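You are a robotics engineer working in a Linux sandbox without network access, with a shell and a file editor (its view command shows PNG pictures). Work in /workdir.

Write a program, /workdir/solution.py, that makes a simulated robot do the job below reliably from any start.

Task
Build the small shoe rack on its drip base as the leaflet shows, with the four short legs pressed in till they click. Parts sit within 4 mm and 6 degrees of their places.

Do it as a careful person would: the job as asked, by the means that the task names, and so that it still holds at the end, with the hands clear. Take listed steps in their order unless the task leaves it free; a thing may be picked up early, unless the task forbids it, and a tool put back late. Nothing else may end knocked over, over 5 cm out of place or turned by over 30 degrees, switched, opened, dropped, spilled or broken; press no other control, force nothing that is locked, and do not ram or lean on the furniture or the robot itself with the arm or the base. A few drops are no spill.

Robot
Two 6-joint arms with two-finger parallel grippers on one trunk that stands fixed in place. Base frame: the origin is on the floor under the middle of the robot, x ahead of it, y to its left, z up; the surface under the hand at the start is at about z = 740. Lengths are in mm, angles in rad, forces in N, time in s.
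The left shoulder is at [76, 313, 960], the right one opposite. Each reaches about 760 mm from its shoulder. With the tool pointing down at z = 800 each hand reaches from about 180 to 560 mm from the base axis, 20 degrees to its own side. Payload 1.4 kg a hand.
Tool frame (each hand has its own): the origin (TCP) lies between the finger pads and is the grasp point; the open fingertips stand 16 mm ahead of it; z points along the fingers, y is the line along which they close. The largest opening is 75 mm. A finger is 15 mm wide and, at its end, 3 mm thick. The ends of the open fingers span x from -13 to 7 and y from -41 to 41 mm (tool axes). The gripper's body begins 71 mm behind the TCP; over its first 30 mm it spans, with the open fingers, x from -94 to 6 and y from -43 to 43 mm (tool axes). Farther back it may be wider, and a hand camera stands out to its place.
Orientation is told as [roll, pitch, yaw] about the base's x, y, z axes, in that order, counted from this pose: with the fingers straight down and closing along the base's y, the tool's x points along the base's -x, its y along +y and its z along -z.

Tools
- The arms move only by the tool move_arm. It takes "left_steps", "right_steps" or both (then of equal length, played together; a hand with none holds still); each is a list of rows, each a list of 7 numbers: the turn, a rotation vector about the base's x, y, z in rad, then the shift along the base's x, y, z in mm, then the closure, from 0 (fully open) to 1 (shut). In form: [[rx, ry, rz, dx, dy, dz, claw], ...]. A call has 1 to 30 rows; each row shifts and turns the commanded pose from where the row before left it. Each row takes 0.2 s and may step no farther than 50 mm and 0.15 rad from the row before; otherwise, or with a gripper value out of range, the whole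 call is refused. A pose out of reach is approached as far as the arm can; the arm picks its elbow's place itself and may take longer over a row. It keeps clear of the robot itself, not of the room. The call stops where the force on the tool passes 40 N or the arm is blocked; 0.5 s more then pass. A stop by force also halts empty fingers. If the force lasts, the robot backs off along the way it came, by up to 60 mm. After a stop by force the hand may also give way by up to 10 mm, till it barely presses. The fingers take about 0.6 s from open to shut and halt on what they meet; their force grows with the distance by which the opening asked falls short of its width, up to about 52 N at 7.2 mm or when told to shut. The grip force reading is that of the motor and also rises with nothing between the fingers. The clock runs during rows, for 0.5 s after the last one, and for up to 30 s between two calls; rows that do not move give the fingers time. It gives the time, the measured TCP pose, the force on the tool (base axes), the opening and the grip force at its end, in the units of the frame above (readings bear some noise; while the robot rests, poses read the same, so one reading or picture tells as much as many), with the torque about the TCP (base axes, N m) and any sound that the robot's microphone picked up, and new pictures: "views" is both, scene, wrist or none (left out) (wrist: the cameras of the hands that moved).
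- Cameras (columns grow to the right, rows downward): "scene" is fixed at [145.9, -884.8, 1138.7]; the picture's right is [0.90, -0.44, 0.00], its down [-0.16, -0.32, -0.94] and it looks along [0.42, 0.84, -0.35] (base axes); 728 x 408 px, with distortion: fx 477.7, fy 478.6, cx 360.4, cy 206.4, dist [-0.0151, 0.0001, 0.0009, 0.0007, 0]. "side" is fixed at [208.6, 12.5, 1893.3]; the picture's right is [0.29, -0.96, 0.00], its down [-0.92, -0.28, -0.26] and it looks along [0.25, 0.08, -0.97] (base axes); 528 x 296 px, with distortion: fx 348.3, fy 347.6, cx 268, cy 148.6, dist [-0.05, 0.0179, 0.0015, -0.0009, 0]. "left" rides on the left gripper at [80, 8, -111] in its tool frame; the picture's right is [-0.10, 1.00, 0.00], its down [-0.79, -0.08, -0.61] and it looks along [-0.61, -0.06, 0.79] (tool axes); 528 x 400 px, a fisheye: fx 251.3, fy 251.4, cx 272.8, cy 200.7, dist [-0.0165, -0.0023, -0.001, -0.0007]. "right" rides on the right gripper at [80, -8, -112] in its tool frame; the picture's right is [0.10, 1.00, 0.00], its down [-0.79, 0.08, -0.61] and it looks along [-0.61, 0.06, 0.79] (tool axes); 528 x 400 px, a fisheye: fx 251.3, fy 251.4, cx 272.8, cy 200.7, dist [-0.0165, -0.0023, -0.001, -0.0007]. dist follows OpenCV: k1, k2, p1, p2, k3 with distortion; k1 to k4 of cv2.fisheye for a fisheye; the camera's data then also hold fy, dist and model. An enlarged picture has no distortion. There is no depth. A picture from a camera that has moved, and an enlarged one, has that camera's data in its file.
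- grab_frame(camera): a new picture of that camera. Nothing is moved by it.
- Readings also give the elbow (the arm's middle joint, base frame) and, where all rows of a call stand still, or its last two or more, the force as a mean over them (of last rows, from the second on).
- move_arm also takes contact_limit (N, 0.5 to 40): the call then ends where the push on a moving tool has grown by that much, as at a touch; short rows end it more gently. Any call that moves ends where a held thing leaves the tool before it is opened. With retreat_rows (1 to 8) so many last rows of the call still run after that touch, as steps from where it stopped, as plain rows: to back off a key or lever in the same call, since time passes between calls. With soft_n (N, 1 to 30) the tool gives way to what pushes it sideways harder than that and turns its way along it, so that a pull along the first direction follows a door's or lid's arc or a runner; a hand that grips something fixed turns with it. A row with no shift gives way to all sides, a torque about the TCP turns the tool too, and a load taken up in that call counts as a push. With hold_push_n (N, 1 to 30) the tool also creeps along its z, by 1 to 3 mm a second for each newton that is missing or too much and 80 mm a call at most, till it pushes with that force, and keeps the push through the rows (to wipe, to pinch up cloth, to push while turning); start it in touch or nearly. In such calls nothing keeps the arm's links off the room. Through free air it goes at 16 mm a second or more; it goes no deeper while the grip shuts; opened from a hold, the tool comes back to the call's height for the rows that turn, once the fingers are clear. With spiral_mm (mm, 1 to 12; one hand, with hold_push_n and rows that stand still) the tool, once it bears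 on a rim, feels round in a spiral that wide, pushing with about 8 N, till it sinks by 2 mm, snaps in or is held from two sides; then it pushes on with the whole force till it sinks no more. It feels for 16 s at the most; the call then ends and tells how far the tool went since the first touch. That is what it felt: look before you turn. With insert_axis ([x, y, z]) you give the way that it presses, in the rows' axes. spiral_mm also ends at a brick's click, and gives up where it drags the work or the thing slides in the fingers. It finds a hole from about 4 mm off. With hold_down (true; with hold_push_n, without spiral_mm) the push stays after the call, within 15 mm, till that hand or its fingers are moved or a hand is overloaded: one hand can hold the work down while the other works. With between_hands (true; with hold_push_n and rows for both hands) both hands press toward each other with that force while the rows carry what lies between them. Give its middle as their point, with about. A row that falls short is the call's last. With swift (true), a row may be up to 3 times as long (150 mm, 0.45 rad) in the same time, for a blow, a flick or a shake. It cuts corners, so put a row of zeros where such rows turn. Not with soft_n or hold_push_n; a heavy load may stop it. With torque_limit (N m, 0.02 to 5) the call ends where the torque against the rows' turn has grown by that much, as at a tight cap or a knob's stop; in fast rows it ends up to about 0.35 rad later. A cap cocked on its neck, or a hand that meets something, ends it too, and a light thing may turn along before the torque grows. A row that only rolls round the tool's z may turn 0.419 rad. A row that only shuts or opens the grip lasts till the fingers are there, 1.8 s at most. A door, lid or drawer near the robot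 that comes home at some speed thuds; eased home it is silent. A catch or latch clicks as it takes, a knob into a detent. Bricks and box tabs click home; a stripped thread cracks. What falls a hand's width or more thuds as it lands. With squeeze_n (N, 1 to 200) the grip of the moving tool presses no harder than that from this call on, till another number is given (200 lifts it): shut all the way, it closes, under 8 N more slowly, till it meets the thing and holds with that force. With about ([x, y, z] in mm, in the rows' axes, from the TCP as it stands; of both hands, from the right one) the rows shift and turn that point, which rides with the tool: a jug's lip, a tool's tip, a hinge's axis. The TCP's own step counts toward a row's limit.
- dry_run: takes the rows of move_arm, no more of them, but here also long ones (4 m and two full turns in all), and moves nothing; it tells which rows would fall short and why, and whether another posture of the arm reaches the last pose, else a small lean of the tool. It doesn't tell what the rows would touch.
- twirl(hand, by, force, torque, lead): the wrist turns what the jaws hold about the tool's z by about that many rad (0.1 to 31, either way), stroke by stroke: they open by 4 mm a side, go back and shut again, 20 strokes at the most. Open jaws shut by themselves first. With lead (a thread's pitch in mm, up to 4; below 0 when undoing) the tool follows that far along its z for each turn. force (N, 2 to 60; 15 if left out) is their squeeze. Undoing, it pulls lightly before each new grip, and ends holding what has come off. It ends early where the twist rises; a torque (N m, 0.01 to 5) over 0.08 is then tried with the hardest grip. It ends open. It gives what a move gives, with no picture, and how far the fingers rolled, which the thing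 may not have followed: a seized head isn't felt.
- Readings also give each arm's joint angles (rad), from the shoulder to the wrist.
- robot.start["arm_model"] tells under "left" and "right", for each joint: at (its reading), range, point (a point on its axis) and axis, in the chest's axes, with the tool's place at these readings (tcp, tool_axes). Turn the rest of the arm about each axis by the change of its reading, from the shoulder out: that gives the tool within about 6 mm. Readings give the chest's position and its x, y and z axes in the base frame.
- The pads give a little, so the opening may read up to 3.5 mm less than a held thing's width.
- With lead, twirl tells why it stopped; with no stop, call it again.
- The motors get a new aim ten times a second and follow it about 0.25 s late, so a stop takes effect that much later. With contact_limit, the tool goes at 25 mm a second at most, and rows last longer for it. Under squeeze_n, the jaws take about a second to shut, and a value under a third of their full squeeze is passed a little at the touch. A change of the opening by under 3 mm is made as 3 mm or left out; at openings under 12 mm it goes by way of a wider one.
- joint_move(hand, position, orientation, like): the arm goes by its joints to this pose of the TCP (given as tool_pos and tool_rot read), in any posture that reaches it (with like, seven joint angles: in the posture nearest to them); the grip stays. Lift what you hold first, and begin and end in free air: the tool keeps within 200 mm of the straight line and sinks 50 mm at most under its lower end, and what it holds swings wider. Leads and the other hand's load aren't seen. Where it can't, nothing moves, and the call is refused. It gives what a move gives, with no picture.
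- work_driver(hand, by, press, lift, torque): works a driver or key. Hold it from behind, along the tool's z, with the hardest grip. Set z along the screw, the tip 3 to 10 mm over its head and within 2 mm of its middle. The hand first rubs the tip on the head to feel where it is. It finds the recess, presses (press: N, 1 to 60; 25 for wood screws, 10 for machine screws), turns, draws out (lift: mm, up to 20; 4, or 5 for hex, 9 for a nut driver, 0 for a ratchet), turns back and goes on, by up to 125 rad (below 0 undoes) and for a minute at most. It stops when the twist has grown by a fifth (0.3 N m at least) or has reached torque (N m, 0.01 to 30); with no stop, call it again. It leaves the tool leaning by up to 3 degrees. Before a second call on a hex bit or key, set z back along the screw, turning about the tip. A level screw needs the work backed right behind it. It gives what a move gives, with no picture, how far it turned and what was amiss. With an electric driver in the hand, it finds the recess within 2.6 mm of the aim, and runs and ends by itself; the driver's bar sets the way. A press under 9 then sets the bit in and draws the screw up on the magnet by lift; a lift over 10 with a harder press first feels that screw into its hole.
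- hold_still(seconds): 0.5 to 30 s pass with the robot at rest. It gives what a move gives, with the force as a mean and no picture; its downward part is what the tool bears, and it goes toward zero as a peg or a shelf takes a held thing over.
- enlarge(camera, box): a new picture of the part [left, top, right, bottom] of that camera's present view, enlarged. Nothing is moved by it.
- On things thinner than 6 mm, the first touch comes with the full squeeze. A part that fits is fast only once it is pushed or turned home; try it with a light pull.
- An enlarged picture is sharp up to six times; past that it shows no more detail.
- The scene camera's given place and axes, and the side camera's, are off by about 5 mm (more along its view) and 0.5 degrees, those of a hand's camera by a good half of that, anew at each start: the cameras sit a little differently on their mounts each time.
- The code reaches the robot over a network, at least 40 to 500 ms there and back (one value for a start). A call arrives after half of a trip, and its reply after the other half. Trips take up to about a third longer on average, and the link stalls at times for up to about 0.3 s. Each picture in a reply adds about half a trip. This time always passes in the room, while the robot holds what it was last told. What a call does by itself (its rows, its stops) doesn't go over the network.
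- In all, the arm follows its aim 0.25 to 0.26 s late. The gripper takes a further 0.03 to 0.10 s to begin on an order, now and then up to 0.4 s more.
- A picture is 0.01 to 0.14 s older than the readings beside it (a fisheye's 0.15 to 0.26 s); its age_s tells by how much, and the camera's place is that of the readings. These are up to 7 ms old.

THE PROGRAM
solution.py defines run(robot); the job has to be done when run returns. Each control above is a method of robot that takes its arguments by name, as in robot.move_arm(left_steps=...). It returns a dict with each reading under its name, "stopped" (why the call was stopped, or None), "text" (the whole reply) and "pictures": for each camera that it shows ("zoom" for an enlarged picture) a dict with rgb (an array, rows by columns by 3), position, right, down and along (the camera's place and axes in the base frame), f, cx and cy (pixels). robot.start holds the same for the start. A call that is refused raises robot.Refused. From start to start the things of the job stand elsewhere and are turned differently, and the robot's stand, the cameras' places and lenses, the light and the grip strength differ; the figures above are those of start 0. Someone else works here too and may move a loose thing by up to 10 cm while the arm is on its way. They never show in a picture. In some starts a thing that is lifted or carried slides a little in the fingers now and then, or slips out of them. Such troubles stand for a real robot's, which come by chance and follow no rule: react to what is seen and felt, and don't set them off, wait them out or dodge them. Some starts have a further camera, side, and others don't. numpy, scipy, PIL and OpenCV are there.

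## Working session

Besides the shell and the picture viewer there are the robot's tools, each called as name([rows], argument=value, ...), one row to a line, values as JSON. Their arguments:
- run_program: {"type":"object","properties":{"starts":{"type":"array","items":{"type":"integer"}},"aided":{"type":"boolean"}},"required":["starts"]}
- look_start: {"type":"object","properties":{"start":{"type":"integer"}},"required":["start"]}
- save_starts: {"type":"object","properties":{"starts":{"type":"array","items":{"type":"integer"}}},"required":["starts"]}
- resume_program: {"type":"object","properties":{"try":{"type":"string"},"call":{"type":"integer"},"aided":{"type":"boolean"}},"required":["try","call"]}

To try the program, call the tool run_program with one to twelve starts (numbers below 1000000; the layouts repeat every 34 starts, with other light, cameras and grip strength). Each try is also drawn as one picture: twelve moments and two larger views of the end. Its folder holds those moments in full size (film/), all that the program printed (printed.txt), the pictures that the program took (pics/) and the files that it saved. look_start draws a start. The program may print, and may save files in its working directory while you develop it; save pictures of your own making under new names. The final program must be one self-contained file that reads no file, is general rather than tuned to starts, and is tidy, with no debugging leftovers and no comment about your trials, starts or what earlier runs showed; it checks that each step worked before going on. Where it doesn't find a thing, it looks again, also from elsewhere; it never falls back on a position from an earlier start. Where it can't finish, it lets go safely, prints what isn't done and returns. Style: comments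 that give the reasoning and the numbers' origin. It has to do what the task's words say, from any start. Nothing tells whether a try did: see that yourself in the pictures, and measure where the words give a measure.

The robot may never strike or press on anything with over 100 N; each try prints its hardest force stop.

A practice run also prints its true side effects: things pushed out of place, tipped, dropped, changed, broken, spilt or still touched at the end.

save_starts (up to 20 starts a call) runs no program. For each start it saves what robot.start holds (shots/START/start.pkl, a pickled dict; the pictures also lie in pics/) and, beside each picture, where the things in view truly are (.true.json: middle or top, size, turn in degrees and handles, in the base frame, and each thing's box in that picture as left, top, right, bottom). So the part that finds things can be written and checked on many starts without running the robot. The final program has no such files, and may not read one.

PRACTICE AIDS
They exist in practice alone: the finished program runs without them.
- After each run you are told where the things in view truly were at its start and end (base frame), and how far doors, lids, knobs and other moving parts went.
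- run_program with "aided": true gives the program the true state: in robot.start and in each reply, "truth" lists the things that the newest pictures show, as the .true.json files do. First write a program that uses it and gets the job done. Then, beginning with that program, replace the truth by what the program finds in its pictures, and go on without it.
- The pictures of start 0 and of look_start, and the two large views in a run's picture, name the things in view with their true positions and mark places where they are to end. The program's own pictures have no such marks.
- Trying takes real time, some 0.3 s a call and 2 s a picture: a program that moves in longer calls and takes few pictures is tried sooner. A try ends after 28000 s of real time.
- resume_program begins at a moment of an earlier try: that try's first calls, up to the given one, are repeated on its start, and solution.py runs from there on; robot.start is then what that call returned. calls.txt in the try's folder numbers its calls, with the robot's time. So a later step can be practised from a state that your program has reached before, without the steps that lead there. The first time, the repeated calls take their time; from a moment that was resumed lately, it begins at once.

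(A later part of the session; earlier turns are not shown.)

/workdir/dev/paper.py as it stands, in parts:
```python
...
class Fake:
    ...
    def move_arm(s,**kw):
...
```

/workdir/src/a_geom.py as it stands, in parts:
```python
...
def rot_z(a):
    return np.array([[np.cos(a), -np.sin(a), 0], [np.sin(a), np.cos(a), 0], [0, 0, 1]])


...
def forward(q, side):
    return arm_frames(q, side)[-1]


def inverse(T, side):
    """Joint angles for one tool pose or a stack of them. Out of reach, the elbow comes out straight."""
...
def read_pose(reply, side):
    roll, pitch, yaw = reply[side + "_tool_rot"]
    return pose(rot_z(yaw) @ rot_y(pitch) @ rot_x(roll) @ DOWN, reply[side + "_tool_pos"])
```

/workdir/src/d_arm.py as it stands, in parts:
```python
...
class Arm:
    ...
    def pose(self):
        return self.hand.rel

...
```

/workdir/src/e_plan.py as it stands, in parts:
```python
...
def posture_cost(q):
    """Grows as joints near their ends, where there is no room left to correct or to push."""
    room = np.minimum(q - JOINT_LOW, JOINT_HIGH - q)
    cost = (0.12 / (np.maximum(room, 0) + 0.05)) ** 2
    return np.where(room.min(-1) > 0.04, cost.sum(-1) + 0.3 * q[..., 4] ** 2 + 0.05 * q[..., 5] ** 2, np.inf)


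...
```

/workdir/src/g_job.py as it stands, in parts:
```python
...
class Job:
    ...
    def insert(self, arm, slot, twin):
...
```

```bash
cd /workdir && cat src/g_job.py
```

```text
# ------------------------------------------------------------------------------------------------
# The job.
# ------------------------------------------------------------------------------------------------
BASE_SEAT, BAR_DEPTH = 8.0, 20.0
STANDING = spread(1, 1, 0, 0, 0, 0.3)      # a thing on the table, from one look to the next
IN_PADS = spread(1.5, 0.3, 1.5, 0.4, 1.5, 0.4)  # a held part can shift and turn only along the pads
DEPTH = {"leg": BOSS_TOP - BASE_SEAT, "post": BAR_DEPTH, "handle": BAR_DEPTH, "bar": BAR_DEPTH, "rod": 12.0}
TIPS = {"leg": [[0, 0, 0]], "post": [[0, 0, 0]], "rod": [[0, -SOCKET_X, 0], [0, SOCKET_X, 0]],
        "bar": [[0, -SOCKET_Y, 0], [0, SOCKET_Y, 0]], "handle": [[0, -SOCKET_Y, 0], [0, SOCKET_Y, 0]]}
PLAY = {"leg": spread(0.2, 0.2, 0.5, 0.7, 0.7, 0), "post": spread(0.6, 0.6, 0.5, 1.5, 1.5, 0),
        "bar": spread(1.5, 1.5, 0.7, 0.7, 1.5, 0.7), "rod": spread(1, 2, 0.7, 0.3, 0, 0.3),
        "handle": spread(1.5, 1.5, 0.7, 0.7, 2, 0.7)}


class Slot:
    """A place in the rack. It follows the parts that carry it, as they were last seen."""

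    def __init__(self, kind, base, x, y, under=()):
        self.kind, self.base, self.x, self.y, self.under, self.part = kind, base, x, y, under, None

    @property
    def carriers(self):
        return [slot.part for slot in self.under]

    def pose(self):
        base, under = self.base.pose, [slot.part.pose if slot.part else slot.pose() for slot in self.under]
        if self.kind == "leg":
            return base @ shift(self.x, self.y, BASE_SEAT)
        if self.kind in ("post", "handle"):
            y = self.y * np.sign(under[0][:3, 1] @ base[:3, 1])
            return pose(rot_z(yaw_of(under[0])), apply(under[0], [0, y, BAR_HEIGHT - BAR_DEPTH]))
        if self.kind == "bar":  # its pockets face the middle
            tops = [T[:3, 3] + T[:3, 2] * (LEG if slot.kind == "leg" else POST) for T, slot in zip(under, self.under)]
            ends, along = np.array(tops) - BAR_DEPTH * EZ, -np.sign(self.x) * base[:3, 1]
        else:
            ends = np.array([apply(T, [0, self.y * np.sign(T[:3, 1] @ base[:3, 1]), POCKET_FLOOR + ROD_R]) for T in under])
            along = base[:3, 0]
        along = (ends[1] - ends[0]) * np.sign((ends[1] - ends[0]) @ along)
        return pose(rot_z(np.arctan2(-along[0], along[1])), ends.mean(0))


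def rack_slots(base):
    """All places, as the leaflet's steps 2 to 8."""
    ends, sides = (-SOCKET_X, SOCKET_X), (-SOCKET_Y, SOCKET_Y)
    pegs = [Slot("leg", base, x, y) for x in ends for y in sides]
    steps = [pegs]
    for tier in range(2):
        bars = [Slot("bar", base, x, 0, [peg for peg in pegs if peg.x == x]) for x in ends]
        rods = [Slot("rod", base, 0, y, bars) for y in (-POCKET_PITCH, 0, POCKET_PITCH)]
        pegs = [Slot("post", base, bar.x, y, [bar]) for bar in bars for y in sides]
        steps += [bars, rods, [Slot("handle", base, bar.x, 0, [bar]) for bar in bars] if tier else pegs]
    return steps


class Job:
    def __init__(self, robot):
        self.robot, self.things = robot, []
        self.arms = [Arm(robot, side) for side in SIDE]
        for arm in self.arms:  # the fingers in the start's picture tell how the camera sits on its mount
            locate([View(robot.start["pictures"][arm.side], arm.eye)], [arm.hand], [], [arm.eye])
            arm.eye.put(arm.hand, arm.eye.rel, np.zeros(6))

    def other(self, arm):
        return self.arms[arm is self.arms[0]]

    def obstacles(self, *but):
        return [b for b in self.things if b not in but and not any(arm.hand in b.chain() for arm in self.arms)]

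    # -- looking ---------------------------------------------------------------------------------
    def look(self, arm, focus=(), close=()):
        """Fits the hand, what it holds and the things in `focus` to a new picture, and to an enlarged one
        of each set of points in `close`. Returns for each thing the share of its edges that were found."""
        views = [View(self.robot.grab_frame(camera=arm.side)["pictures"][arm.side], arm.eye)]
        things = [b for b in self.things if len(b.shape.edges)]
        screens, world = things + [a.hand for a in self.arms], [b for b in things if b is not arm.held]
        arm.hand.sigma = 1.5 * arm.calibration.doubt(arm.q)
        locate(views, world, screens, [arm.hand], blur=6 if arm.hand.sigma[3:].max() > 2 * DEG else 3)
        loose = list(focus) + [arm.grip] * (arm.held is not None)
        for body in loose:
            locate(views, [b for b in things if body in b.chain()], screens, [body], tries=2)
        free = [arm.hand] + loose + [b for b in world if b.parent is None and b not in loose]
        score, information = locate(views, things, screens, free, tries=0)
        for points in close:
            pixels = views[0].pixels(apply(inv(arm.eye.pose), points()))
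            half = np.clip(np.ptp(pixels, axis=0).max() / 2 + 30, 55, 190)
            middle = np.clip((pixels.min(0) + pixels.max(0)) / 2, half, views[0].size - half)
            box = np.r_[middle - half, middle + half].astype(int).tolist()
            views.append(View(self.robot.enlarge(camera=arm.side, box=box)["pictures"]["zoom"], arm.eye))
        if len(views) > 1:
            information = locate(views, things, screens, free, tries=0)[1]
        for body in free[1:]:
            body.home = body.rel
        covariance = 4 * np.linalg.inv(information)[:6, :6] * np.outer(arm.hand.sigma, arm.hand.sigma)
        arm.calibration.add(arm.q, arm.hand.rel, covariance)
        self.views, self.screens = views, screens
        return {body: hit / max(total, 1e-6) for body, (hit, total) in score.items() if total > 4}

    # -- moving ----------------------------------------------------------------------------------
    def go(self, arm, T):
        corners = plan_route(arm, arm.calibration.joints(T), self.obstacles(), self.other(arm))
        arm.follow(eased(arm, corners), rest=2)

    def park(self, arm):
        k = SIDE[arm.side]
        T = pose(aim(k * 10 * DEG, 30 * DEG), [350, k * 430, 1040])
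        if norm(way(arm.pose, T)[:3]) > 40:
            self.go(arm, T)

    def stand_off(self, arm, T, bodies):
        """The nearest pose above or behind T that is well clear of the bodies, with a free line to T."""
        balls, results = hand_balls(arm.opening), []
        for direction in (EZ, -T[:3, 2], unit(EZ - T[:3, 2]), unit(-T[:3, 2] * [1, 1, 0] + 0.2 * EZ)):
            line = np.array([shift(*(d * direction)) @ T for d in range(0, 121, 8)])
            gaps, cost = clearance(placed(line, balls), bodies), posture_cost(arm.calibration.joints(line))
            for k in range(3, len(line)):
                results.append((cost[k] - min(gaps[1:k].min(), 6) - min(gaps[k], 15) / 2 + 0.1 * k, len(results), line[k]))
        return min(results)[2]

    # -- picking and placing ---------------------------------------------------------------------
    def grasp(self, arm, part, twin, grip):
        kind, other = part.kind, self.other(arm)
        if abs(arm.opening - WIDTH[kind] - 2 * MARGIN) > 2:
            arm.set_opening(WIDTH[kind] + 2 * MARGIN)
        handed = other.held is part
        T = part.pose @ twin @ grip
        self.go(arm, T @ shift(0, 0, -45) if handed else self.stand_off(arm, T, self.obstacles()))
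        seen = self.look(arm, [other.grip if handed else part])
        if seen.get(part, 0) < 0.3:
            raise Trouble(f"the {kind} isn't where it was")
        T = part.pose @ twin @ grip
        arm.line(T, step=6)
        arm.settle(T, within=1.2)
        arm.set_opening(0)
        if abs(arm.width - WIDTH[kind] + 1.5) > 3.5:
            raise Trouble(f"the fingers missed the {kind}")
        slip = untwist(inv(arm.pose) @ part.pose @ twin @ grip) * [1, 0, 1, 0, 1, 0]
        arm.grip.put(arm.hand, twist(slip), IN_PADS)
        part.put(arm.grip, inv(grip), np.zeros(6))
        arm.held = part

    def let_go(self, arm, parent, sigma, place=None):
        part = arm.held
        place = part.pose if place is None else place
        arm.relax()
        arm.set_opening(WIDTH[part.kind] + 2 * MARGIN)
        arm.held = None
        part.put(parent, place if parent is None else inv(parent.pose) @ place, sigma)

    def withdraw(self, arm):
        arm.line(self.stand_off(arm, arm.pose, self.obstacles()), step=6)

    def pick(self, arm, part, twin, grip):
        self.park(self.other(arm))
        self.grasp(arm, part, twin, grip)
        arm.line(raised(arm.pose, LIFT[part.kind]), step=5)

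    def in_hand(self, arm):
        """The tool's pose in the held part's axes."""
        return inv(arm.grip.rel @ arm.held.rel)

    def hand_over(self, giver, meeting, twin, grip):
        part, taker = giver.held, self.other(giver)
        self.go(giver, meeting)
        self.look(giver)
        self.grasp(taker, part, twin, grip)
        giver.held = None
        giver.set_opening(WIDTH[part.kind] + 2 * MARGIN)
        giver.line(giver.pose @ shift(0, 0, -45))
        self.park(giver)

    def insert(self, arm, slot, twin):
        part, kind = arm.held, slot.kind
        tips = apply(inv(twin), TIPS[kind])

        def tool(height):
            return raised(slot.pose() @ twin, height) @ inv(arm.grip.rel @ part.rel)

        def height():
            return (arm.pose - tool(0))[2, 3]

        def ends():
            return np.r_[apply(part.pose, tips), apply(slot.pose(), np.add(TIPS[kind], [0, 0, DEPTH[kind]])),
                         arm.pose[None, :3, 3]]

        self.go(arm, tool(DEPTH[kind] + 14))
        self.look(arm, slot.carriers)
        for attempt in range(4):
            for _ in range(3):
                points = apply(inv(self.in_hand(arm)), tips)
                arm.line(tool(DEPTH[kind] + 8), step=4)
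                arm.settle(tool(DEPTH[kind] + 8), points, within=1.5, tries=1)
                self.look(arm, slot.carriers, [ends])
                if arm.miss(tool(0), points)[0] < 3:
                    break
            arm.settle(tool(DEPTH[kind] + 7), points)
            arm.line(tool(DEPTH[kind] - 9), step=2, learn=0)
            if height() < DEPTH[kind] - 4:
                arm.line(tool(-2), step=3, learn=0)
            for push in (3, 5, 7):
                before = height()
                arm.shake(tool(max(before - 3, 0)), (0, 0, -push), learn=0)
                if height() < 1 and before - height() < 2.5:
                    break
            if height() < DEPTH[kind] - 8:
                break
            arm.relax()
            self.look(arm, slot.carriers, [ends])
        else:
            raise Trouble(f"the {kind} doesn't go in")
        if kind == "leg":
            for push in (10, 14, 18, 21):
                arm.line(arm.pose, force=(0, 0, -push), learn=0, rest=3)
                if "snap" in arm.heard:
                    break
        arm.relax()
        self.look(arm, slot.carriers, [ends])
        self.let_go(arm, slot.base, PLAY[kind], raised(slot.pose(), height()))
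        slot.part = part
        self.withdraw(arm)
        part.sigma = part.sigma + spread(0, 0, 3, 0, 0, 0)
        self.look(arm, [part] + slot.carriers)
        print('PLACED', kind, untwist(inv(slot.pose()) @ part.pose) * [1, 1, 1, 57, 57, 57], (inv(self.base.pose) @ part.pose)[:3, 3])

    # -- choosing --------------------------------------------------------------------------------
    def fill(self, slot):
        kind, (grips, liking) = slot.kind, GRIPS[slot.kind]
        used = [s.part for step in self.steps for s in step]
        parts = [b for b in self.things if b.kind == kind and b not in used]
        bodies = self.obstacles()
        there = {arm: reach_table(arm, kind, slot.pose(), grips, bodies)[0] + liking for arm in self.arms}
        here = {(arm, part): reach_table(arm, kind, part.pose, grips, bodies) for arm in self.arms for part in parts}
        plans = [(cost[k] + there[arm][k], arm, part, k, None) for (arm, part), (cost, _) in here.items()
                 for k in [np.argmin(cost + there[arm])]]
        if min(p[0] for p in plans) > 6 and kind != "bar":
            tried, crowd = set(), crowding(kind)
            for cost, arm, part, k in sorted(((c + liking[k], arm, part, k) for (arm, part), (cost, _) in here.items()
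                                              for k, c in enumerate(cost) if np.isfinite(c)), key=lambda p: p[0] + crowd[p[3]]):
                if (arm, k) not in tried and len(tried) < 8:
                    tried.add((arm, k))
                    plan = plan_handover(arm, self.other(arm), kind, grips[k], there[self.other(arm)], bodies)
                    plans.append((cost + plan[0] + 3, arm, part, k, plan[1:]))
        if min(p[0] for p in plans) > 9 and kind == "bar":
            if self.turn_bar(here, there, min(p[0] for p in plans)):
                return self.fill(slot)
        cost, arm, part, k, handover = min(plans, key=lambda p: p[0])
        self.note(kind, cost, arm.side, grips[k], handover)
        if not np.isfinite(cost):
            raise Trouble(f"no hand can bring a {kind} to its place")
        self.pick(arm, part, inv(part.pose) @ here[arm, part][1][k], grips[k])
        if handover:
            self.hand_over(arm, *handover)
            arm = self.other(arm)
        cost, place = reach_table(arm, kind, slot.pose(), self.in_hand(arm)[None], self.obstacles())
        self.insert(arm, slot, inv(slot.pose()) @ place[0])

    def note(self, *a):
        pass

    def free_spots(self, part, keep_clear=()):
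        """Places on the table, well clear of all else, where a bar may be stood."""
        front = self.front + 12
        spots = np.array([on_table(x, y, yaw * DEG) for x in np.arange(front, 620, 25) for y in range(-425, 426, 25)
                          for yaw in range(0, 360, 15)])
        balls = placed(spots, np.array([[0, y, 32, 11] for y in np.linspace(-70, 70, 6)]))
        good = balls[:, :, 0].min(1) >= front
        spots, balls = spots[good], balls[good]
        balls[..., 2] += 0
        bodies = [b for b in self.obstacles(part) if b.parent is None] + list(keep_clear)
        flat = [Body("", block_shape(([*b.shape.low[:2], 0], [*b.shape.high[:2], 100])), None, b.pose) for b in bodies]
        return spots[clearance(balls, flat) > 18]

    def turn_bar(self, here, there, limit):
        """Stands a bar somewhere else, such that a hand can then bring it to its place."""
        grips, liking = GRIPS["bar"]
        results = []
        for part in {part for _, part in here}:
            spots, bodies = self.free_spots(part), self.obstacles(part)

            def rough(arm, costs):
                best = np.argsort(costs)[np.isfinite(np.sort(costs))][:24:2]
                if not len(best):
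                    return np.full(len(spots), np.inf)
                return (posture_cost(inverse(spots[:, None] @ grips[best], arm.side)) + costs[best]).min(1)

            total = (np.min([rough(arm, here[arm, part][0] + liking) for arm in self.arms], 0)
                     + np.min([rough(arm, there[arm]) for arm in self.arms], 0))
            for k in np.argsort(total)[:60:6]:
                if np.isfinite(total[k]):
                    at = {arm: reach_table(arm, "bar", spots[k], grips, bodies)[0] for arm in self.arms}
                    after = min((at[arm] + there[arm]).min() for arm in self.arms)
                    for arm in self.arms:
                        first = here[arm, part][0] + liking + at[arm]
                        if after < limit - 2:
                            results.append((first.min() + after, arm, part, first.argmin(), spots[k]))
        cost, arm, part, k, spot = min(results, key=lambda r: r[0], default=(np.inf,) * 5)
        if not np.isfinite(cost):
            return False
        self.note("turn bar", cost, arm.side, grips[k], spot)
        self.pick(arm, part, np.eye(4), grips[k])
        self.stand(arm, spot)
        return True

    def stand(self, arm, spot):
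        self.go(arm, raised(spot, 36) @ self.in_hand(arm))
        self.look(arm)
        arm.line(raised(spot, 5) @ self.in_hand(arm), step=5)
        arm.settle(raised(spot, 5) @ self.in_hand(arm), within=2)
        arm.line(raised(spot, -3) @ self.in_hand(arm), step=2.5, learn=0)
        part = arm.held
        self.let_go(arm, None, STANDING, on_table(*part.pose[:2, 3], yaw_of(part.pose)))
        self.withdraw(arm)
        self.look(arm, [part])

    def build(self):
        self.steps = rack_slots(self.base)
        for step in self.steps:
            for slot in sorted(step, key=lambda s: -s.pose()[0, 3]):
                self.fill(slot)
        for arm in self.arms:
            self.park(arm)
```

```bash
cd /workdir && cat dev/dbg.py dev/wrap.py dev/hooks.py dev/paper.py dev/lay.py tmp/mont.py; cat runs/012_start8/printed.txt | head -150
```

```text
import sys,glob,pickle,time,os
sys.path[:0]=['/workdir/tmp']
for _f in sorted(glob.glob('/workdir/src/[a-z]_*.py')): exec(compile(open(_f).read(),_f,'exec'))
from mont import mont
np.set_printoptions(precision=2,suppress=True,linewidth=170)
D6=np.array([1,1,1,1/DEG,1/DEG,1/DEG])
def overlay(view,bodies,others,scale=2,gamma=0.7):
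    im=cv2.resize((255*(view.lens['rgb']/255.)**gamma).astype(np.uint8)[:,:,::-1],None,fx=scale,fy=scale,interpolation=cv2.INTER_CUBIC)
    s=Samples(view,bodies,others)
    for u,k in zip(s.pixels,s.owner): cv2.circle(im,tuple(((u*scale+(scale-1)/2)*16).astype(int)),14,[(0,0,255),(0,255,0),(255,0,255),(0,255,255),(255,255,0),(255,0,0)][k%6],-1,cv2.LINE_AA,4)
    return im
from dbg import *
import json, traceback
def truth_things(s):
    T={}
    for f in glob.glob(f'/workdir/shots/{s%34}/pics/*.true.json'):
        for t in json.load(open(f))['things']: T[(t['name'],tuple(t['centre']))]=t
    T=list(T.values());B=[];mk=lambda k,p,T,sg=None:B.append(Body(k,SHAPES[k],p,T,sg)) or B[-1]
    get=lambda n:[t for t in T if t['name']==n]
    t=get('drip base')[0];mk('base',None,on_table(*t['centre'][:2],t['yaw']*DEG),STANDING)
    for t in get('side bar'): mk('bar',None,on_table(*t['centre'][:2],t['yaw']*DEG),STANDING)
    P=np.array([t['centre'][:2] for t in get('long post')]);h=np.array(get('hoop handle')[0]['centre'][:2]);d=unit(P.mean(0)-h)
    H=mk('holder',None,on_table(*(P.mean(0)-90*d),np.arctan2(d[1],d[0])),STANDING);mk('leaflet',H,np.eye(4))
    for y in np.linspace(-70,70,4):
        mk('leg',H,shift(-90,y,6),spread(.3,.3,0,1,1,0));mk('post',H,shift(90,y,6),spread(.3,.3,0,1,1,0))
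    for x in (-35,30): mk('handle',H,shift(x,0,6),spread(.5,.5,0,0,1,.3))
    R=get('shelf rod');c=np.mean([t['centre'] for t in R],0);rest=mk('rest',None,on_table(*c[:2],R[0]['yaw']*DEG+np.pi/2),STANDING)
    for k in range(6): mk('rod',rest,shift((k-2.5)*38,0,23),spread(.5,1.5,0,0,0,.1))
    return B
def init_truth(job,s):
    job.things=truth_things(s);job.base=job.things[0]
    job.front=min(apply(b.pose,b.shape.balls[:,:3])[:,0].min() for b in job.things if b.kind=='bar')-20
def gdesc(g):
    return f'{g[:3,3].round(0)} z{g[:3,2].round(2)}'
Job.note=lambda self,k,c,side,g,h:print(f'== {k} cost {c:.1f} {side} {gdesc(g)}', '' if h is None else (f'HANDOVER {gdesc(h[0])} {gdesc(h[2])}' if isinstance(h,tuple) and h else f'-> {h[:2,3].round(0)} {yaw_of(h)/DEG:.0f}' if not isinstance(h,tuple) else 'NONE'),flush=True)
import os
os.environ['OMP_NUM_THREADS']=os.environ['OPENBLAS_NUM_THREADS']='1'
from wrap import *
import re
cv2.setNumThreads(1)
S=dict(n=0,calls=0)
class Spy:
    def __init__(s,r): s.r=r;s.start=r.start;s.Refused=r.Refused
    def __getattr__(s,k):
        def f(**kw):
            S['calls']+=1;r=getattr(s.r,k)(**kw)
            if 'time' in r: S['t']=r['time']
            odd=[l for l in r['text'].split('\n') if not re.match(r'(time|left|right|chest|stops so|truth|picture|\s*$)',l)]
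            if odd and k=='move_arm': print(f"   [{S['calls']}] !!",' | '.join(odd)[:400])
            return r
        return f
def hook(cls,name):
    def deco(g):
        f=getattr(cls,name);setattr(cls,name,lambda self,*a,**k:g(f,self,*a,**k))
    return deco
@hook(Job,'look')
def _(f,self,arm,focus=(),close=(),**k):
    P=arm.pose.copy();before={b:b.pose.copy() for b in list(focus)+[self.base]};g=arm.grip.rel.copy();t0=time.time()
    r=f(self,arm,focus,close,**k);S['n']+=1
    print(f"  [{S['calls']}] look{S['n']} {arm.side[0]} d",(way(P,arm.pose)*D6).round(1),' '.join(f"{b.kind}:{r.get(b,-1):.2f}{(untwist(inv(T)@b.pose)*D6).round(1)}".replace('  ',' ') for b,T in before.items()),
          f"held {r.get(arm.held,-1):.2f} {(untwist(arm.grip.rel)*D6).round(1)}" if arm.held else '',flush=True)
    os.makedirs('ov',exist_ok=True)
    if S.get('keep',1):
        idx={b:i for i,b in enumerate(self.things)}
        pickle.dump(dict(side=arm.side,hand=arm.pose,eye=arm.eye.rel,width=arm.width,q=arm.q,held=idx.get(arm.held),focus=[idx.get(b) for b in focus],
            things=[(b.kind,b.pose,idx.get(b.parent)) for b in self.things],pics=[{**v.lens,'rgb':cv2.imencode('.png',v.lens['rgb'])[1]} for v in self.views]),open(f"ov/{S['n']:03d}.pkl",'wb'))
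    for i,v in enumerate(self.views): cv2.imwrite(f"ov/{S['n']:03d}_{i}.jpg",overlay(v,[b for b in self.screens if b.kind!='hand'],self.screens,1.5 if i==0 else 1.1),[cv2.IMWRITE_JPEG_QUALITY,90])
    return r
@hook(Arm,'line')
def _(f,self,T,*a,**k):
    f(self,T,*a,**k);r=self.reply
    print(f"    [{S['calls']}] line {self.side[0]}",T[:3,3].round(1),'err',(way(T,self.pose)*D6).round(1),'F',np.round(r[self.side+'_ft_force'],0),k.get('force',''))
@hook(Arm,'shake')
def _(f,self,T,*a,**k):
    f(self,T,*a,**k);r=self.reply
    print(f"    [{S['calls']}] shake {self.side[0]}",T[:3,3].round(1),'err',(way(T,self.pose)*D6).round(1),'F',np.round(r[self.side+'_ft_force'],0),a)
@hook(Arm,'set_opening')
def _(f,self,o):
    P=self.pose.copy();f(self,o);print(f"    [{S['calls']}] open {self.side[0]} {o:.0f} -> {self.width}",(way(P,self.pose)*D6).round(1))
@hook(Job,'go')
def _(f,self,arm,T):
    f(self,arm,T);print(f"    [{S['calls']}] go {arm.side[0]}",T[:3,3].round(1),'err',(way(T,arm.pose)*D6).round(1),'q',arm.q,'t',S['t'])
@hook(Job,'let_go')
def _(f,self,arm,parent,sigma,place=None):
    print('  LET GO part at',(inv(self.base.pose)@arm.held.pose)[:3,3],'place',(inv(self.base.pose)@place)[:3,3] if place is not None else '');f(self,arm,parent,sigma,place)
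def start_number(): return int(os.getcwd().split('start')[-1])
from wrap import *
class Fake:
    def __init__(s,start):
        s.start=pickle.load(open(f'/workdir/shots/{start}/start.pkl','rb'));s.r={k:v for k,v in s.start.items() if k!='pictures'};s.T={h:read_pose(s.r,h) for h in SIDE};s.t=0;s.n=0
    def move_arm(s,**kw):
        for h in SIDE:
            for row in kw.get(h+'_steps',[]):
                s.T[h]=moved(s.T[h],np.r_[row[3:6],row[:3]]);s.t+=.2;w=75.5*(1-row[6])
                s.r[h+'_grip_width']=w if w>1 else s.last[h]-2*MARGIN-1
                if w>1: s.last={**getattr(s,'last',{}),h:w}
            s.r[h+'_tool_pos']=s.T[h][:3,3].copy();s.r[h+'_tool_rot']=Rotation.from_matrix(s.T[h][:3,:3]@DOWN).as_euler('xyz')
        s.t+=.7;s.n+=1
        return dict(s.r)
Arm.FRICTION=np.zeros(6);Arm.STIFFNESS=np.full(6,1e12)
Job.look=lambda self,arm,focus=(),close=():{b:1 for b in self.things}
def insert(self,arm,slot,twin):
    part=arm.held;tool=lambda h:raised(slot.pose()@twin,h)@self.in_hand(arm)
    self.go(arm,tool(DEPTH[slot.kind]+14));arm.line(tool(0));self.let_go(arm,slot.base,PLAY[slot.kind],slot.pose());slot.part=part;self.withdraw(arm)
Job.insert=insert
if __name__=='__main__':
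    starts=[int(a) for a in sys.argv[1:]] or range(34)
    for s in starts:
        costs=[]
        if len(starts)>2: Job.note=lambda self,k,c,side,g,h:costs.append(f"{k[0]}{side[0].upper()}{'*' if h is not None else ''}{c:.0f}")
        R=Fake(s);job=Job(R);init_truth(job,s);t0=time.time()
        try: job.build();res='ok'
        except Trouble as e: res=str(e)
        print(s,' '.join(costs),res,f'{time.time()-t0:.0f}s sim {R.t:.0f} calls {R.n}',flush=True)
from t5 import *
def draw(B,s='',sc=0.3,extra=()):
    im=np.full((int(900*sc),int(1300*sc),3),255,np.uint8)
    P=lambda p:(np.array([(650-p[...,1])*sc,(900-p[...,0])*sc]).T).astype(np.int32)
    for h in SIDE:
        for r in (490,610,690): cv2.circle(im,tuple(P(arm_foot(h)).tolist()),int(r*sc),(255,200,200) if h=='left' else (200,230,200),1)
    for b in list(B)+list(extra):
        lo,hi=b.shape.low,b.shape.high
        c=apply(b.pose,[[lo[0],lo[1],0],[hi[0],lo[1],0],[hi[0],hi[1],0],[lo[0],hi[1],0]])
        col={'base':(160,80,0),'bar':(0,0,0),'holder':(0,120,200)}.get(b.kind,(100,100,100))
        if b in extra: col=(255,0,255)
        cv2.polylines(im,[P(c)],True,col,1)
        if b.kind=='bar': cv2.line(im,*map(tuple,P(apply(b.pose,[[0,0,0],[30,0,0]])).tolist()),(0,0,255),2)
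    cv2.putText(im,str(s),(3,16),0,0.6,(0,0,0),1);cv2.rectangle(im,(0,0),im.shape[1::-1],(0,0,0))
    return im
if __name__=='__main__':
    mont([draw(scene_from_truth(s),s,0.25) for s in range(34)],6,'/workdir/tmp/a.png')
import cv2, numpy as np, sys
def mont(files, cols, out, scale=1.0, labels=None):
    ims=[cv2.imread(f) if isinstance(f,str) else f for f in files]
    h=max(i.shape[0] for i in ims); w=max(i.shape[1] for i in ims)
    rows=(len(ims)+cols-1)//cols
    M=np.zeros((rows*h,cols*w,3),np.uint8)
    for k,i in enumerate(ims):
        i=i.copy()
        if labels: cv2.putText(i,str(labels[k]),(5,18),0,0.6,(0,255,255),2)
        M[(k//cols)*h:(k//cols)*h+i.shape[0],(k%cols)*w:(k%cols)*w+i.shape[1]]=i
    if scale!=1: M=cv2.resize(M,None,fx=scale,fy=scale,interpolation=cv2.INTER_AREA if scale<1 else cv2.INTER_CUBIC)
    cv2.imwrite(out,M)
if __name__=='__main__':
    out=sys.argv[1]; cols=int(sys.argv[2]); sc=float(sys.argv[3])
    mont(sys.argv[4:],cols,out,sc,[f.split('/')[-1][:-4] for f in sys.argv[4:]])
  [1] look1 l d [ 1.1  0.2  1.   1.4 -1.4  1.8] base:0.84[ 1.2 -0.1 0.  0.  0.  0. ] 
  [2] look2 r d [ 1.  -2.1 -1.8 -0.5 -0.2  0.3] base:0.82[-0.6 -0.2 0.  0.  0.  0. ] 
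== leg cost 0.8 left [ 0.  0. 42.] z[ 0.64  0.   -0.77] 
    [3] go r [ 350. -430. 1040.] err [-1.7  1.6  1.6 -0.   0.  -0. ] q [-0.46 -0.12  1.72  1.03  0.15  0.24] t 5.5
    [4] open l 26 -> 26.3 [ 0.2  0.5 -0.  -0.   0.   0.1]
    [5] go l [340.5 450.3 797.5] err [-3.3  0.8 -2.1  0.2  0.7  0.4] q [ 0.49  0.16  2.64 -0.32  0.   -0.  ] t 12.2
  [6] look3 l d [-0.8  1.7  1.4 -0.9  0.1 -0.1] leg:0.85[ 0.2 0.5 0. -0.3 0.1 -0.2] base:-1.00[ 0.2 -0.1 0.  0.  0.  0. ] 
    [7] line l [367.2 466.3 788. ] err [ 0.5 -1.  -0.9 -0.4  0.1 -0.4] F [-1. -1.  1.] 
    [8] open l 0 -> 10.6 [ 0.1 -0.   0.1  0.  -0.   0. ]
    [9] line l [367.8 465.3 821.2] err [ 1.4 -0.7  1.3 -0.  -0.2 -0.1] F [-0.  0. -1.] 
    [11] go l [ 507.5 -127.2  823.2] err [-0.8 -0.2  1.3 -0.3  0.2  0.1] q [-0.75  1.08  0.93  0.45 -0.05 -0.04] t 27.5
  [12] look4 l d [-3.3 -0.6 -3.3 -0.1 -0.   0.3] base:0.82[-0.5 0.1 0.  0.  0.  0.1] held 0.91 [-1.3  0.  -0.2 -0.  -1.   0. ]
    [13] line l [ 507. -127.  817.] err [ 0.3  0.6  0.1 -0.1  0.  -0.1] F [-2.  2.  0.] 
  [15] look5 l d [-2.4 -1.7 -0.2  0.1  0.2 -0.1] base:0.80[0.6 0.7 0. 0. 0. 0.2] held 0.90 [-1.6  0.2 -1.2 -0.1 -0.6  0.1]
    [16] shake l [ 506.9 -126.6  815. ] err [-1.1 -0.3 -4.1  0.1  0.3 -0.1] F [-0.  1. -1.] ()
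    [17] shake l [ 506.9 -126.6  815. ] err [ 0.8 -0.   2.7 -0.1 -0.2 -0. ] F [ 2. -3. -0.] ()
    [18] shake l [ 506.9 -126.6  815. ] err [-0.1 -0.2  1.   0.1  0.   0.1] F [-0. -0.  0.] ()
    [19] line l [ 506.9 -126.6  799. ] err [ 0.9 -0.8  2.5 -0.3 -0.3 -0.1] F [-0. -1.  0.] 
    [20] line l [ 506.9 -126.6  786. ] err [ 0.5 -0.6  2.8 -0.4 -0.5  0. ] F [-2.  2.  2.] 
    [21] shake l [ 506.9 -126.6  788. ] err [ 0.6 -1.   0.6 -0.2 -0.1 -0.1] F [-2.  1.  5.] ((0, 0, -3),)
    [22] line l [ 507.4 -127.7  788.6] err [-1.3  0.1 -1.8  0.2  0.1 -0.1] F [-1.  1. 11.] (0, 0, -10)
   [23] !! heard: snap
    [23] line l [ 506.1 -127.5  786.8] err [-1.2 -0.  -2.3 -0.1 -0.1  0. ] F [-2.  3. 15.] (0, 0, -14)
  [26] look6 l d [ 0.5  1.  -0.1 -0.1  0.1  0. ] base:0.80[0.5 0.8 0. 0. 0. 0.2] held 0.86 [-0.6  0.3 -1.  -0.2 -0.6  0.1]
  LET GO part at [-155.87  -70.73    7.26] place [-155.    -70.      7.26]
    [28] open l 26 -> 25.6 [ 0.5  0.3 -0.2  0.1 -0.1  0.1]
    [29] line l [ 481.4 -100.2  800.6] err [ 0.1  0.4 -3.6  0.   0.2 -0.1] F [ 2. -2.  0.] 
  [30] look7 l d [-1.9 -0.8 -0.8  0.1 -0.1  0.2] leg:0.85[-0.4 -0.2 0.4 0.1 -0. -0.1] base:0.82[-0.4 -0.3 0.  0.  0. -0.1] 
PLACED leg [ 0.01 -0.02 -0.32  0.11 -0.03 -0.  ] [-154.99  -70.02    7.68]
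== leg cost 0.8 left [ 0.  0. 42.] z[ 0.64  0.   -0.77] 
    [31] go l [340.4 404.2 797.5] err [-2.   1.1 -0.2  0.2  0.1  0.1] q [ 0.31  0.11  2.71 -0.34  0.12  0.13] t 66.7
  [32] look8 l d [-0.2  0.3  0.5 -0.2 -0.1 -0.3] leg:0.82[-0.5 -0.4 0. -0.3 -0.1 0. ] base:0.78[ 0.3 -0.2 0.  0.  0. -0. ] 
    [33] line l [366.3 419.3 788. ] err [ 1.1 -0.3  0.5  0.1 -0.  -0.1] F [-2. -1.  0.] 
    [34] open l 0 -> 10.6 [ 1.   0.3  0.3 -0.2 -0.3 -0.1]
    [35] line l [368.5 419.2 822.8] err [ 1.3  0.5  1.8  0.  -0.4 -0. ] F [ 0. -1. -1.] 
    [36] go l [507.  183.3 824.7] err [-1.6  0.6 -1.3  0.   0.1  0.2] q [-0.25  0.49  1.99 -0.02 -0.03 -0.03] t 79.4
  [37] look9 l d [ 0.5  1.3  2.1 -0.1  0.6  0.1] base:0.86[-0.3 -0.9 0.  0.  0. -0.2] held 0.90 [ 1.1  0.1  0.1 -0.2 -0.5  0.2]
    [38] line l [507.4 183.  818.7] err [ 2.  -1.1  0.5  0.  -0.2 -0.3] F [-1.  0.  1.] 
    [39] shake l [507.4 183.  818.7] err [-0.7  1.   0.  -0.1  0.2  0. ] F [-0.  0.  0.] ()
  [41] look10 l d [-0.1 -0.7 -0.3  0.1 -0.  -0. ] base:0.88[ 0.4 -0.3 0.  0.  0. -0.1] held 0.91 [ 0.7  0.2 -0.5 -0.5 -0.7  0.4]
    [42] shake l [507.9 183.2 817.1] err [-0.1 -0.4  0.  -0.  -0.   0.1] F [ 0. -0.  0.] ()
    [43] line l [507.9 183.2 801.1] err [ 1.   0.1  5.5 -0.  -0.5 -0.1] F [0. 0. 1.] 
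    [44] shake l [507.9 183.2 803.6] err [ 0.2 -0.4 -7.4  0.2 -0.2 -0.2] F [-0.  0. -1.] ((0, 0, -3),)
    [45] shake l [507.9 183.2 793.2] err [ 0.2 -0.  -2.8  0.1 -0.7 -0.2] F [-1.  0.  3.] ((0, 0, -5),)
    [46] shake l [507.9 183.2 790.1] err [ 0.3 -0.9 -0.2  0.1 -0.4  0. ] F [-2.  1.  9.] ((0, 0, -7),)
   [47] !! heard: snap
    [47] line l [508.2 182.3 789.9] err [-1.   0.4 -1.5 -0.  -0.  -0. ] F [-3.  2. 11.] (0, 0, -10)
  [50] look11 l d [ 0.3  0.8  0.3 -0.  -0.1  0.1] base:0.84[-0.1 0.  0.  0.  0. -0. ] held 0.79 [ 1.1  0.2 -0.7 -0.5  0.1  0.4]
  LET GO part at [155.03 -70.38   7.97] place [155.   -70.     7.97]
    [52] open l 26 -> 25.6 [ 0.  -0.1  0.1 -0.  -0.   0. ]
    [53] line l [508.5 182.3 838.3] err [ 0.5 -0.1  0.1 -0.  -0.1 -0. ] F [-1.  0. -1.] 
  [54] look12 l d [-0.1  0.6 -0.1  0.   0.2  0.1] leg:0.85[-0.1 0.1 0.1 -0. -0.  0. ] base:0.85[-0.2 -0.  0.  0.  0.  0. ] 
PLACED leg [-0.02 -0.01  0.06 -0.01 -0.    0.  ] [154.98 -70.01   8.06]
== leg cost 0.8 left [ 0.  0. 42.] z[ 0.64  0.   -0.77] 
    [55] go l [337.  363.9 797.5] err [-17.5  -8.6  37.1   0.3  -1.1  -0.8] q [ 0.19 -0.22  2.8  -0.13  0.02  0.01] t 116.6
  [56] look13 l d [-0.9  0.2  0.3 -0.2 -0.  -0.2] leg:0.86[-0.4 0.5 0.  0.1 -0.2 -0. ] base:0.83[-0.4 -0.1 0.  0.  0.  0. ] 
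    [57] line l [366.  372.2 788. ] err [-18.4  -3.8  31.9   0.1  -1.1   0.4] F [-2. -1.  1.] 
    [58] shake l [366.  372.2 788. ] err [-10.   -2.2  35.1   0.5  -2.6   0.3] F [ 0. -1. -1.] ()
    [59] shake l [366.  372.2 788. ] err [ 3.6  1.4 37.1  1.  -4.1 -0. ] F [-0.  0. -1.] ()
    [60] shake l [366.  372.2 788. ] err [ 8.9  2.5 34.   0.9 -4.8  0.1] F [-1. -1.  0.] ()
    [61] open l 0 -> 0.0 [ 0.5 -0.9  0.   0.1  0.   0. ]
TROUBLE the fingers missed the leg
-----------------------------------------------------------------------------------------------------------------------------------------------------------------------------------------------------------------------------------------------------------------------------------------------------------------------------------------------------------------------------------------------------------------------------------------------------------------------------------------------------------------------------------------------------------------------------------------------------------------------------------------------------------------------------------------------------------------------------------------------------------------------------------------------------------------------------------------------------------------------------------------------------------------------------------------------------------------------------------------------------------------------------------------------------------------------------------------------------------------------------------------------------------------------------------------------------------------------------------------------------------------------------------------------------------------------------------------------------------------------------------------------------------------------------------------------------------------------------------------------------------------------------------------------------------------------------------------------------------------------------------------------------------------------------------------------------------------------------------------------------------------------------------------------------------------------------------------------------------------------------------------------------------------------------------------------------------------------------------------------------------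---------------------------------------------------------------------------------------------------------------------------------------------------------------------------------------------------------------------------------------------------------------------------------------------------------------------------------------------------------------------------------------------------------------------------------------------------------------------------------------------------------------------------------------------------------------------------------------------------------------------------------------------------------------------------------------------
```

View /workdir/start0/pics/000_scene.png

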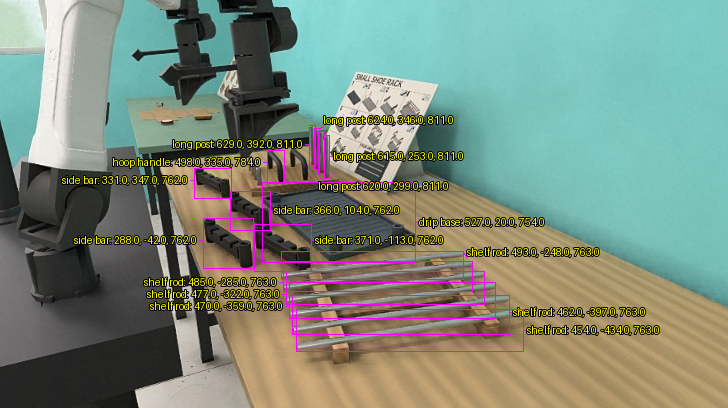

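View /workdir/start0/pics/000_side.png

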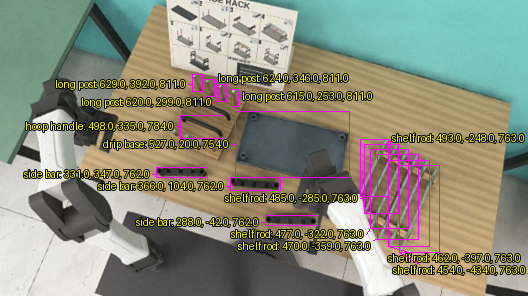

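```bash
cd /workdir && cat > solution.py <<'EOF'
import sys;sys.path.insert(0,'/workdir/dev')
from dbg import *
def run(robot):
    side='left';T0=read_pose(robot.start,side)
    def dry(q):
        v=way(T0,forward(np.array(q),side))
        r=robot.dry_run(left_steps=[[*v[3:].tolist(),*v[:3].tolist(),0]])
        return r
    T=pose(aim(0.19,40*DEG),[337,364,797]);q=inverse(T,side);print(q)
    r=dry(q);print({k:v for k,v in r.items() if k!='pictures'})
    for q in ([0.19,-0.22,2.8,-0.13,0,0],[0.19,-0.1,2.9,-0.13,0,0],[0.19,0.3,2.9,-0.6,0,0],[0.19,0.3,3.0,-0.6,0,0],[0.19,-0.5,2.9,0.3,0,0],[0.19,-0.5,2.95,-0.6,0,0],[0.19,-0.8,2.6,1.2,0,0],[0.19,0,2.4,1.2,0,0],[-1.4,0,2.4,.6,0,0],[-1.5,0.4,1.8,.6,0,0]):
        print(q,forward(np.array(q),side)[:3,3],dry(q)['text'])
    print(robot.start['arm_model'])
EOF
```

```text
(no output)
```

run_program(starts=[8], aided=true)

```text
start 8: the program ran to its end; ended at 3 s after 11 calls; force stops 0; side effects: none; picture: runs/013_start8/film.png
truly, at the start (base frame, mm): drip base middle [437.0, 27.0, 754.0], turned 90.0 degrees; long post middle [547.0, 464.0, 811.0], turned -90.0 degrees; long post middle [547.0, 417.0, 811.0], turned -90.0 degrees; long post middle [547.0, 370.0, 811.0], turned -90.0 degrees; long post middle [547.0, 324.0, 811.0], turned -90.0 degrees; side bar middle [278.0, 167.0, 762.0], turned 159.0 degrees; side bar middle [225.0, -42.0, 762.0], turned 178.0 degrees; shelf rod middle [387.0, -206.0, 763.0], turned -10.0 degrees; shelf rod middle [381.0, -244.0, 763.0], turned -10.0 degrees; shelf rod middle [374.0, -281.0, 763.0], turned -10.0 degrees; side bar middle [459.0, 250.0, 762.0], turned -91.0 degrees; side bar middle [289.0, -25.0, 762.0], turned -4.0 degrees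; shelf rod middle [367.0, -319.0, 763.0], turned -10.0 degrees; shelf rod middle [361.0, -356.0, 763.0], turned -10.0 degrees; shelf rod middle [354.0, -393.0, 763.0], turned -10.0 degrees; hoop handle middle [422.0, 394.0, 784.0], turned 0.0 degrees
truly, at the end (base frame, mm): drip base middle [437.0, 27.0, 754.0], turned 90.0 degrees; long post middle [547.0, 464.0, 811.0], turned -90.0 degrees; long post middle [547.0, 417.0, 811.0], turned -90.0 degrees; long post middle [547.0, 370.0, 811.0], turned -90.0 degrees; long post middle [547.0, 324.0, 811.0], turned -90.0 degrees; side bar middle [278.0, 167.0, 762.0], turned 159.0 degrees; side bar middle [225.0, -42.0, 762.0], turned 178.0 degrees; shelf rod middle [387.0, -206.0, 763.0], turned -10.0 degrees; shelf rod middle [381.0, -244.0, 763.0], turned -10.0 degrees; shelf rod middle [374.0, -281.0, 763.0], turned -10.0 degrees; side bar middle [459.0, 250.0, 762.0], turned -91.0 degrees; side bar middle [289.0, -25.0, 762.0], turned -4.0 degrees; shelf rod middle [367.0, -319.0, 763.0], turned -10.0 degrees; shelf rod middle [361.0, -356.0, 763.0], turned -10.0 degrees; shelf rod middle [354.0, -393.0, 763.0], turned -10.0 degrees; hoop handle middle [422.0, 394.0, 784.0], turned 0.0 degrees
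] rad about the base axes)
[0.19, -0.5, 2.95, -0.6, 0, 0] [369.1  359.45 932.72] every row is in reach
[0.19, -0.8, 2.6, 1.2, 0, 0] [131.88 313.82 902.59] left hand would fall short: row 1 (row 1: the arm would meet the robot's body; short by 79.0 mm and 0.087 rad; no clear posture reaches the last pose from here)
[0.19, 0, 2.4, 1.2, 0, 0] [142.43 315.85 887.85] left hand would fall short: row 1 (row 1: the arm would meet the robot's body; short by 20.0 mm and 0.035 rad; no clear posture reaches the last pose from here; it does with the tool turned by [-0.192, 0.157, 0.087] rad about the base axes)
[-1.4, 0, 2.4, 0.6, 0, 0] [ 97.41  83.12 839.76] left hand would fall short: row 1 (row 1: the arm would meet the robot's body; short by 92.0 mm and 0.436 rad; no clear posture reaches the last pose from here)
[-1.5, 0.4, 1.8, 0.6, 0, 0] [ 87.96 -94.25 866.33] left hand would fall short: row 1 (row 1: the arm would meet the other arm; short by 165.0 mm and 0.628 rad; no clear posture reaches the last pose from here)
{'left': {'at': [0.24836, 0.19024, 0.0, 1.71531, 1.23796, 1.56207, 0.24504], 'range': [[-2.58309, 3.01942], [-1.53589, 2.05949], [0.0, 0.0], [0.03491, 3.05433], [-1.53589, 1.53589], [0.03491, 3.10669], [-2.05949, 2.05949]], 'point': [[60.0, 300.0, -40.9], [79.4, 295.1, 0.0], [79.4, 295.1, 0.0], [127.8, 282.8, 259.2], [371.2, 221.1, 235.4], [409.3, 211.4, 161.4], [370.9, 220.8, 126.1]], 'axis': [[0.0, 0.0, -1.0], [0.2459, 0.9693, 0.0], [0.0, 0.0, 0.0], [0.2459, 0.9693, 0.0], [0.2459, 0.9693, 0.0], [0.9693, -0.2459, -0.0018], [0.0039, 0.0081, 1.0]], 'slides': [False, False, False, False, False, False, False], 'tcp': [326.4, 219.9, -4.7], 'tool_axes': [[-1.0, 0.0033, 0.0039], [0.0033, 1.0, -0.0081], [-0.0039, -0.0081, -1.0]]}, 'right': {'at': [0.76463, 0.28588, 0.0, 1.59174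, 1.25786, 1.57429, 0.76061], 'range': [[-2.58309, 3.01942], [-1.53589, 2.05949], [0.0, 0.0], [0.03491, 3.05433], [-1.53589, 1.53589], [0.03491, 3.10669], [-2.05949, 2.05949]], 'point': [[60.0, -300.0, -40.9], [74.4, -286.1, 0.0], [74.4, -286.1, 0.0], [128.1, -234.6, 253.3], [309.8, -60.4, 236.5], [338.6, -32.7, 162.7], [310.3, -60.0, 127.2]], 'axis': [[0.0, 0.0, 1.0], [-0.6923, 0.7216, 0.0], [0.0, 0.0, 0.0], [-0.6923, 0.7216, 0.0], [-0.6923, 0.7216, 0.0], [-0.7216, -0.6923, -0.006], [0.0068, 0.0017, -1.0]], 'slides': [False, False, False, False, False, False, False], 'tcp': [267.2, -60.0, -4.1], 'tool_axes': [[-1.0, -0.004, -0.0068], [-0.0041, 1.0, 0.0016], [0.0068, 0.0017, -1.0]]}}
```

```bash
cd /workdir && head -c 3500 runs/013_start8/printed.txt
```

```text
[ 0.24  0.04  2.79 -0.38 -0.03 -0.04]
{'stopped': None, 'text': 'every row is in reach', 'every row is in reach': '', 'truth': [{'name': 'drip base', 'centre': [437.0, 27.0, 754.0], 'size': [360.0, 190.0, 28.0], 'yaw': 90.0, 'tilt': 0, 'foot_top_z': [740.0, 768.0]}, {'name': 'long post', 'centre': [547.0, 464.0, 811.0], 'size': [12.0, 12.0, 130.0], 'yaw': -90.0, 'tilt': 0, 'foot_top_z': [746.0, 876.0]}, {'name': 'long post', 'centre': [547.0, 417.0, 811.0], 'size': [12.0, 12.0, 130.0], 'yaw': -90.0, 'tilt': 0, 'foot_top_z': [746.0, 876.0]}, {'name': 'long post', 'centre': [547.0, 370.0, 811.0], 'size': [12.0, 12.0, 130.0], 'yaw': -90.0, 'tilt': 0, 'foot_top_z': [746.0, 876.0]}, {'name': 'long post', 'centre': [547.0, 324.0, 811.0], 'size': [12.0, 12.0, 130.0], 'yaw': -90.0, 'tilt': 0, 'foot_top_z': [746.0, 876.0]}, {'name': 'side bar', 'centre': [278.0, 167.0, 762.0], 'size': [23.0, 163.0, 44.0], 'yaw': 159.0, 'tilt': 0, 'foot_top_z': [740.0, 784.0]}, {'name': 'side bar', 'centre': [225.0, -42.0, 762.0], 'size':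 [23.0, 163.0, 44.0], 'yaw': 178.0, 'tilt': 0, 'foot_top_z': [740.0, 784.0]}, {'name': 'shelf rod', 'centre': [387.0, -206.0, 763.0], 'size': [317.0, 10.0, 10.0], 'yaw': -10.0, 'tilt': 9, 'foot_top_z': [757.0, 769.0]}, {'name': 'shelf rod', 'centre': [381.0, -244.0, 763.0], 'size': [317.0, 10.0, 10.0], 'yaw': -10.0, 'tilt': 9, 'foot_top_z': [757.0, 769.0]}, {'name': 'shelf rod', 'centre': [374.0, -281.0, 763.0], 'size': [317.0, 10.0, 10.0], 'yaw': -10.0, 'tilt': 9, 'foot_top_z': [757.0, 769.0]}, {'name': 'side bar', 'centre': [459.0, 250.0, 762.0], 'size': [23.0, 163.0, 44.0], 'yaw': -91.0, 'tilt': 0, 'foot_top_z': [740.0, 784.0]}, {'name': 'side bar', 'centre': [289.0, -25.0, 762.0], 'size': [23.0, 163.0, 44.0], 'yaw': -4.0, 'tilt': 0, 'foot_top_z': [740.0, 784.0]}, {'name': 'shelf rod', 'centre': [367.0, -319.0, 763.0], 'size': [317.0, 10.0, 10.0], 'yaw': -10.0, 'tilt': 9, 'foot_top_z': [757.0, 769.0]}, {'name': 'shelf rod', 'centre': [361.0, -356.0, 763.0], 'size': [317.0, 10.0, 10.0], 'yaw': -10.0, 'tilt': 9, 'foot_top_z': [757.0, 769.0]}, {'name': 'shelf rod', 'centre': [354.0, -393.0, 763.0], 'size': [317.0, 10.0, 10.0], 'yaw': -10.0, 'tilt': 9, 'foot_top_z': [757.0, 769.0]}, {'name': 'hoop handle', 'centre': [422.0, 394.0, 784.0], 'size': [15.0, 161.0, 76.0], 'yaw': 0.0, 'tilt': 0, 'foot_top_z': [746.0, 822.0]}]}
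[0.19, -0.22, 2.8, -0.13, 0, 0] [318.27 349.67 829.07] every row is in reach
[0.19, -0.1, 2.9, -0.13, 0, 0] [258.58 338.19 777.88] left hand would fall short: row 1 (row 1: the arm would meet the robot's body; short by 29.0 mm and 0.07 rad; no clear posture reaches the last pose from here; it does with the tool turned by [-0.052, 0.262, 0.0] rad about the base axes)
[0.19, 0.3, 2.9, -0.6, 0, 0] [285.65 343.4  735.53] left hand would fall short: row 1 (row 1: the arm would meet the robot's body; short by 66.0 mm and 0.157 rad; no clear posture reaches the last pose from here; it does with the tool turned by [0.192, -0.157, 0.087] rad about the base axes)
[0.19, 0.3, 3.0, -0.6, 0, 0] [238.27 334.29 724.76] left hand would fall short: row 1 (row 1: the arm would meet the robot's body; short by 76.0 mm and 0.14 rad; no clear posture reaches the last pose from here)
[0.19, -0.5, 2.9, 0.3, 0, 0] [223.1  331.37 815.49] left hand would fall short: row 1 (row 1: the arm would meet the robot's body; short by 73.0 mm and 0.175 rad; no clear posture reaches the last pose from here; it does with the tool turned by [-0.192, 0.1
```

```bash
cd /workdir && cat > solution.py <<'EOF'
import sys;sys.path.insert(0,'/workdir/dev')
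from dbg import *
def run(robot):
    out=[];rng=np.random.default_rng(int(os.getcwd().split('start')[-1]))
    side='left';T0=read_pose(robot.start,side)
    # the other arm far out of the way
    R0=read_pose(robot.start,'right');v=way(R0,pose(aim(-1.2,0.3),[200,-650,1000]))
    robot.move_arm(right_steps=[[*(v[3:]/25).tolist(),*(v[:3]/25).tolist(),0]]*25)
    while len(out)<700:
        T=pose(aim(rng.uniform(-1.8,1.0),rng.uniform(-0.3,1.3))@rot_z(rng.uniform(-1.5,1.5)),[rng.uniform(170,420),rng.uniform(-100,560),rng.uniform(755,1000)])
        q=inverse(T,side)
        if not np.isfinite(posture_cost(q)): continue
        if q[2]<2.2 and T[0,3]>300: continue
        qs=np.array([q[0],0.1,1.5,0.8,0,0]);Ts=[T0]+list(forward(np.linspace(qs,q,3),side))
        rows=[]
        for a,b in zip(Ts,Ts[1:]):
            v=way(a,b);rows.append([*v[3:].tolist(),*v[:3].tolist(),0.65])
        try: r=robot.dry_run(left_steps=rows)
        except robot.Refused as e: print(e);continue
        out.append((q,r['text']))
    pickle.dump(out,open('dry.pkl','wb'))
EOF
```

```text
(no output)
```

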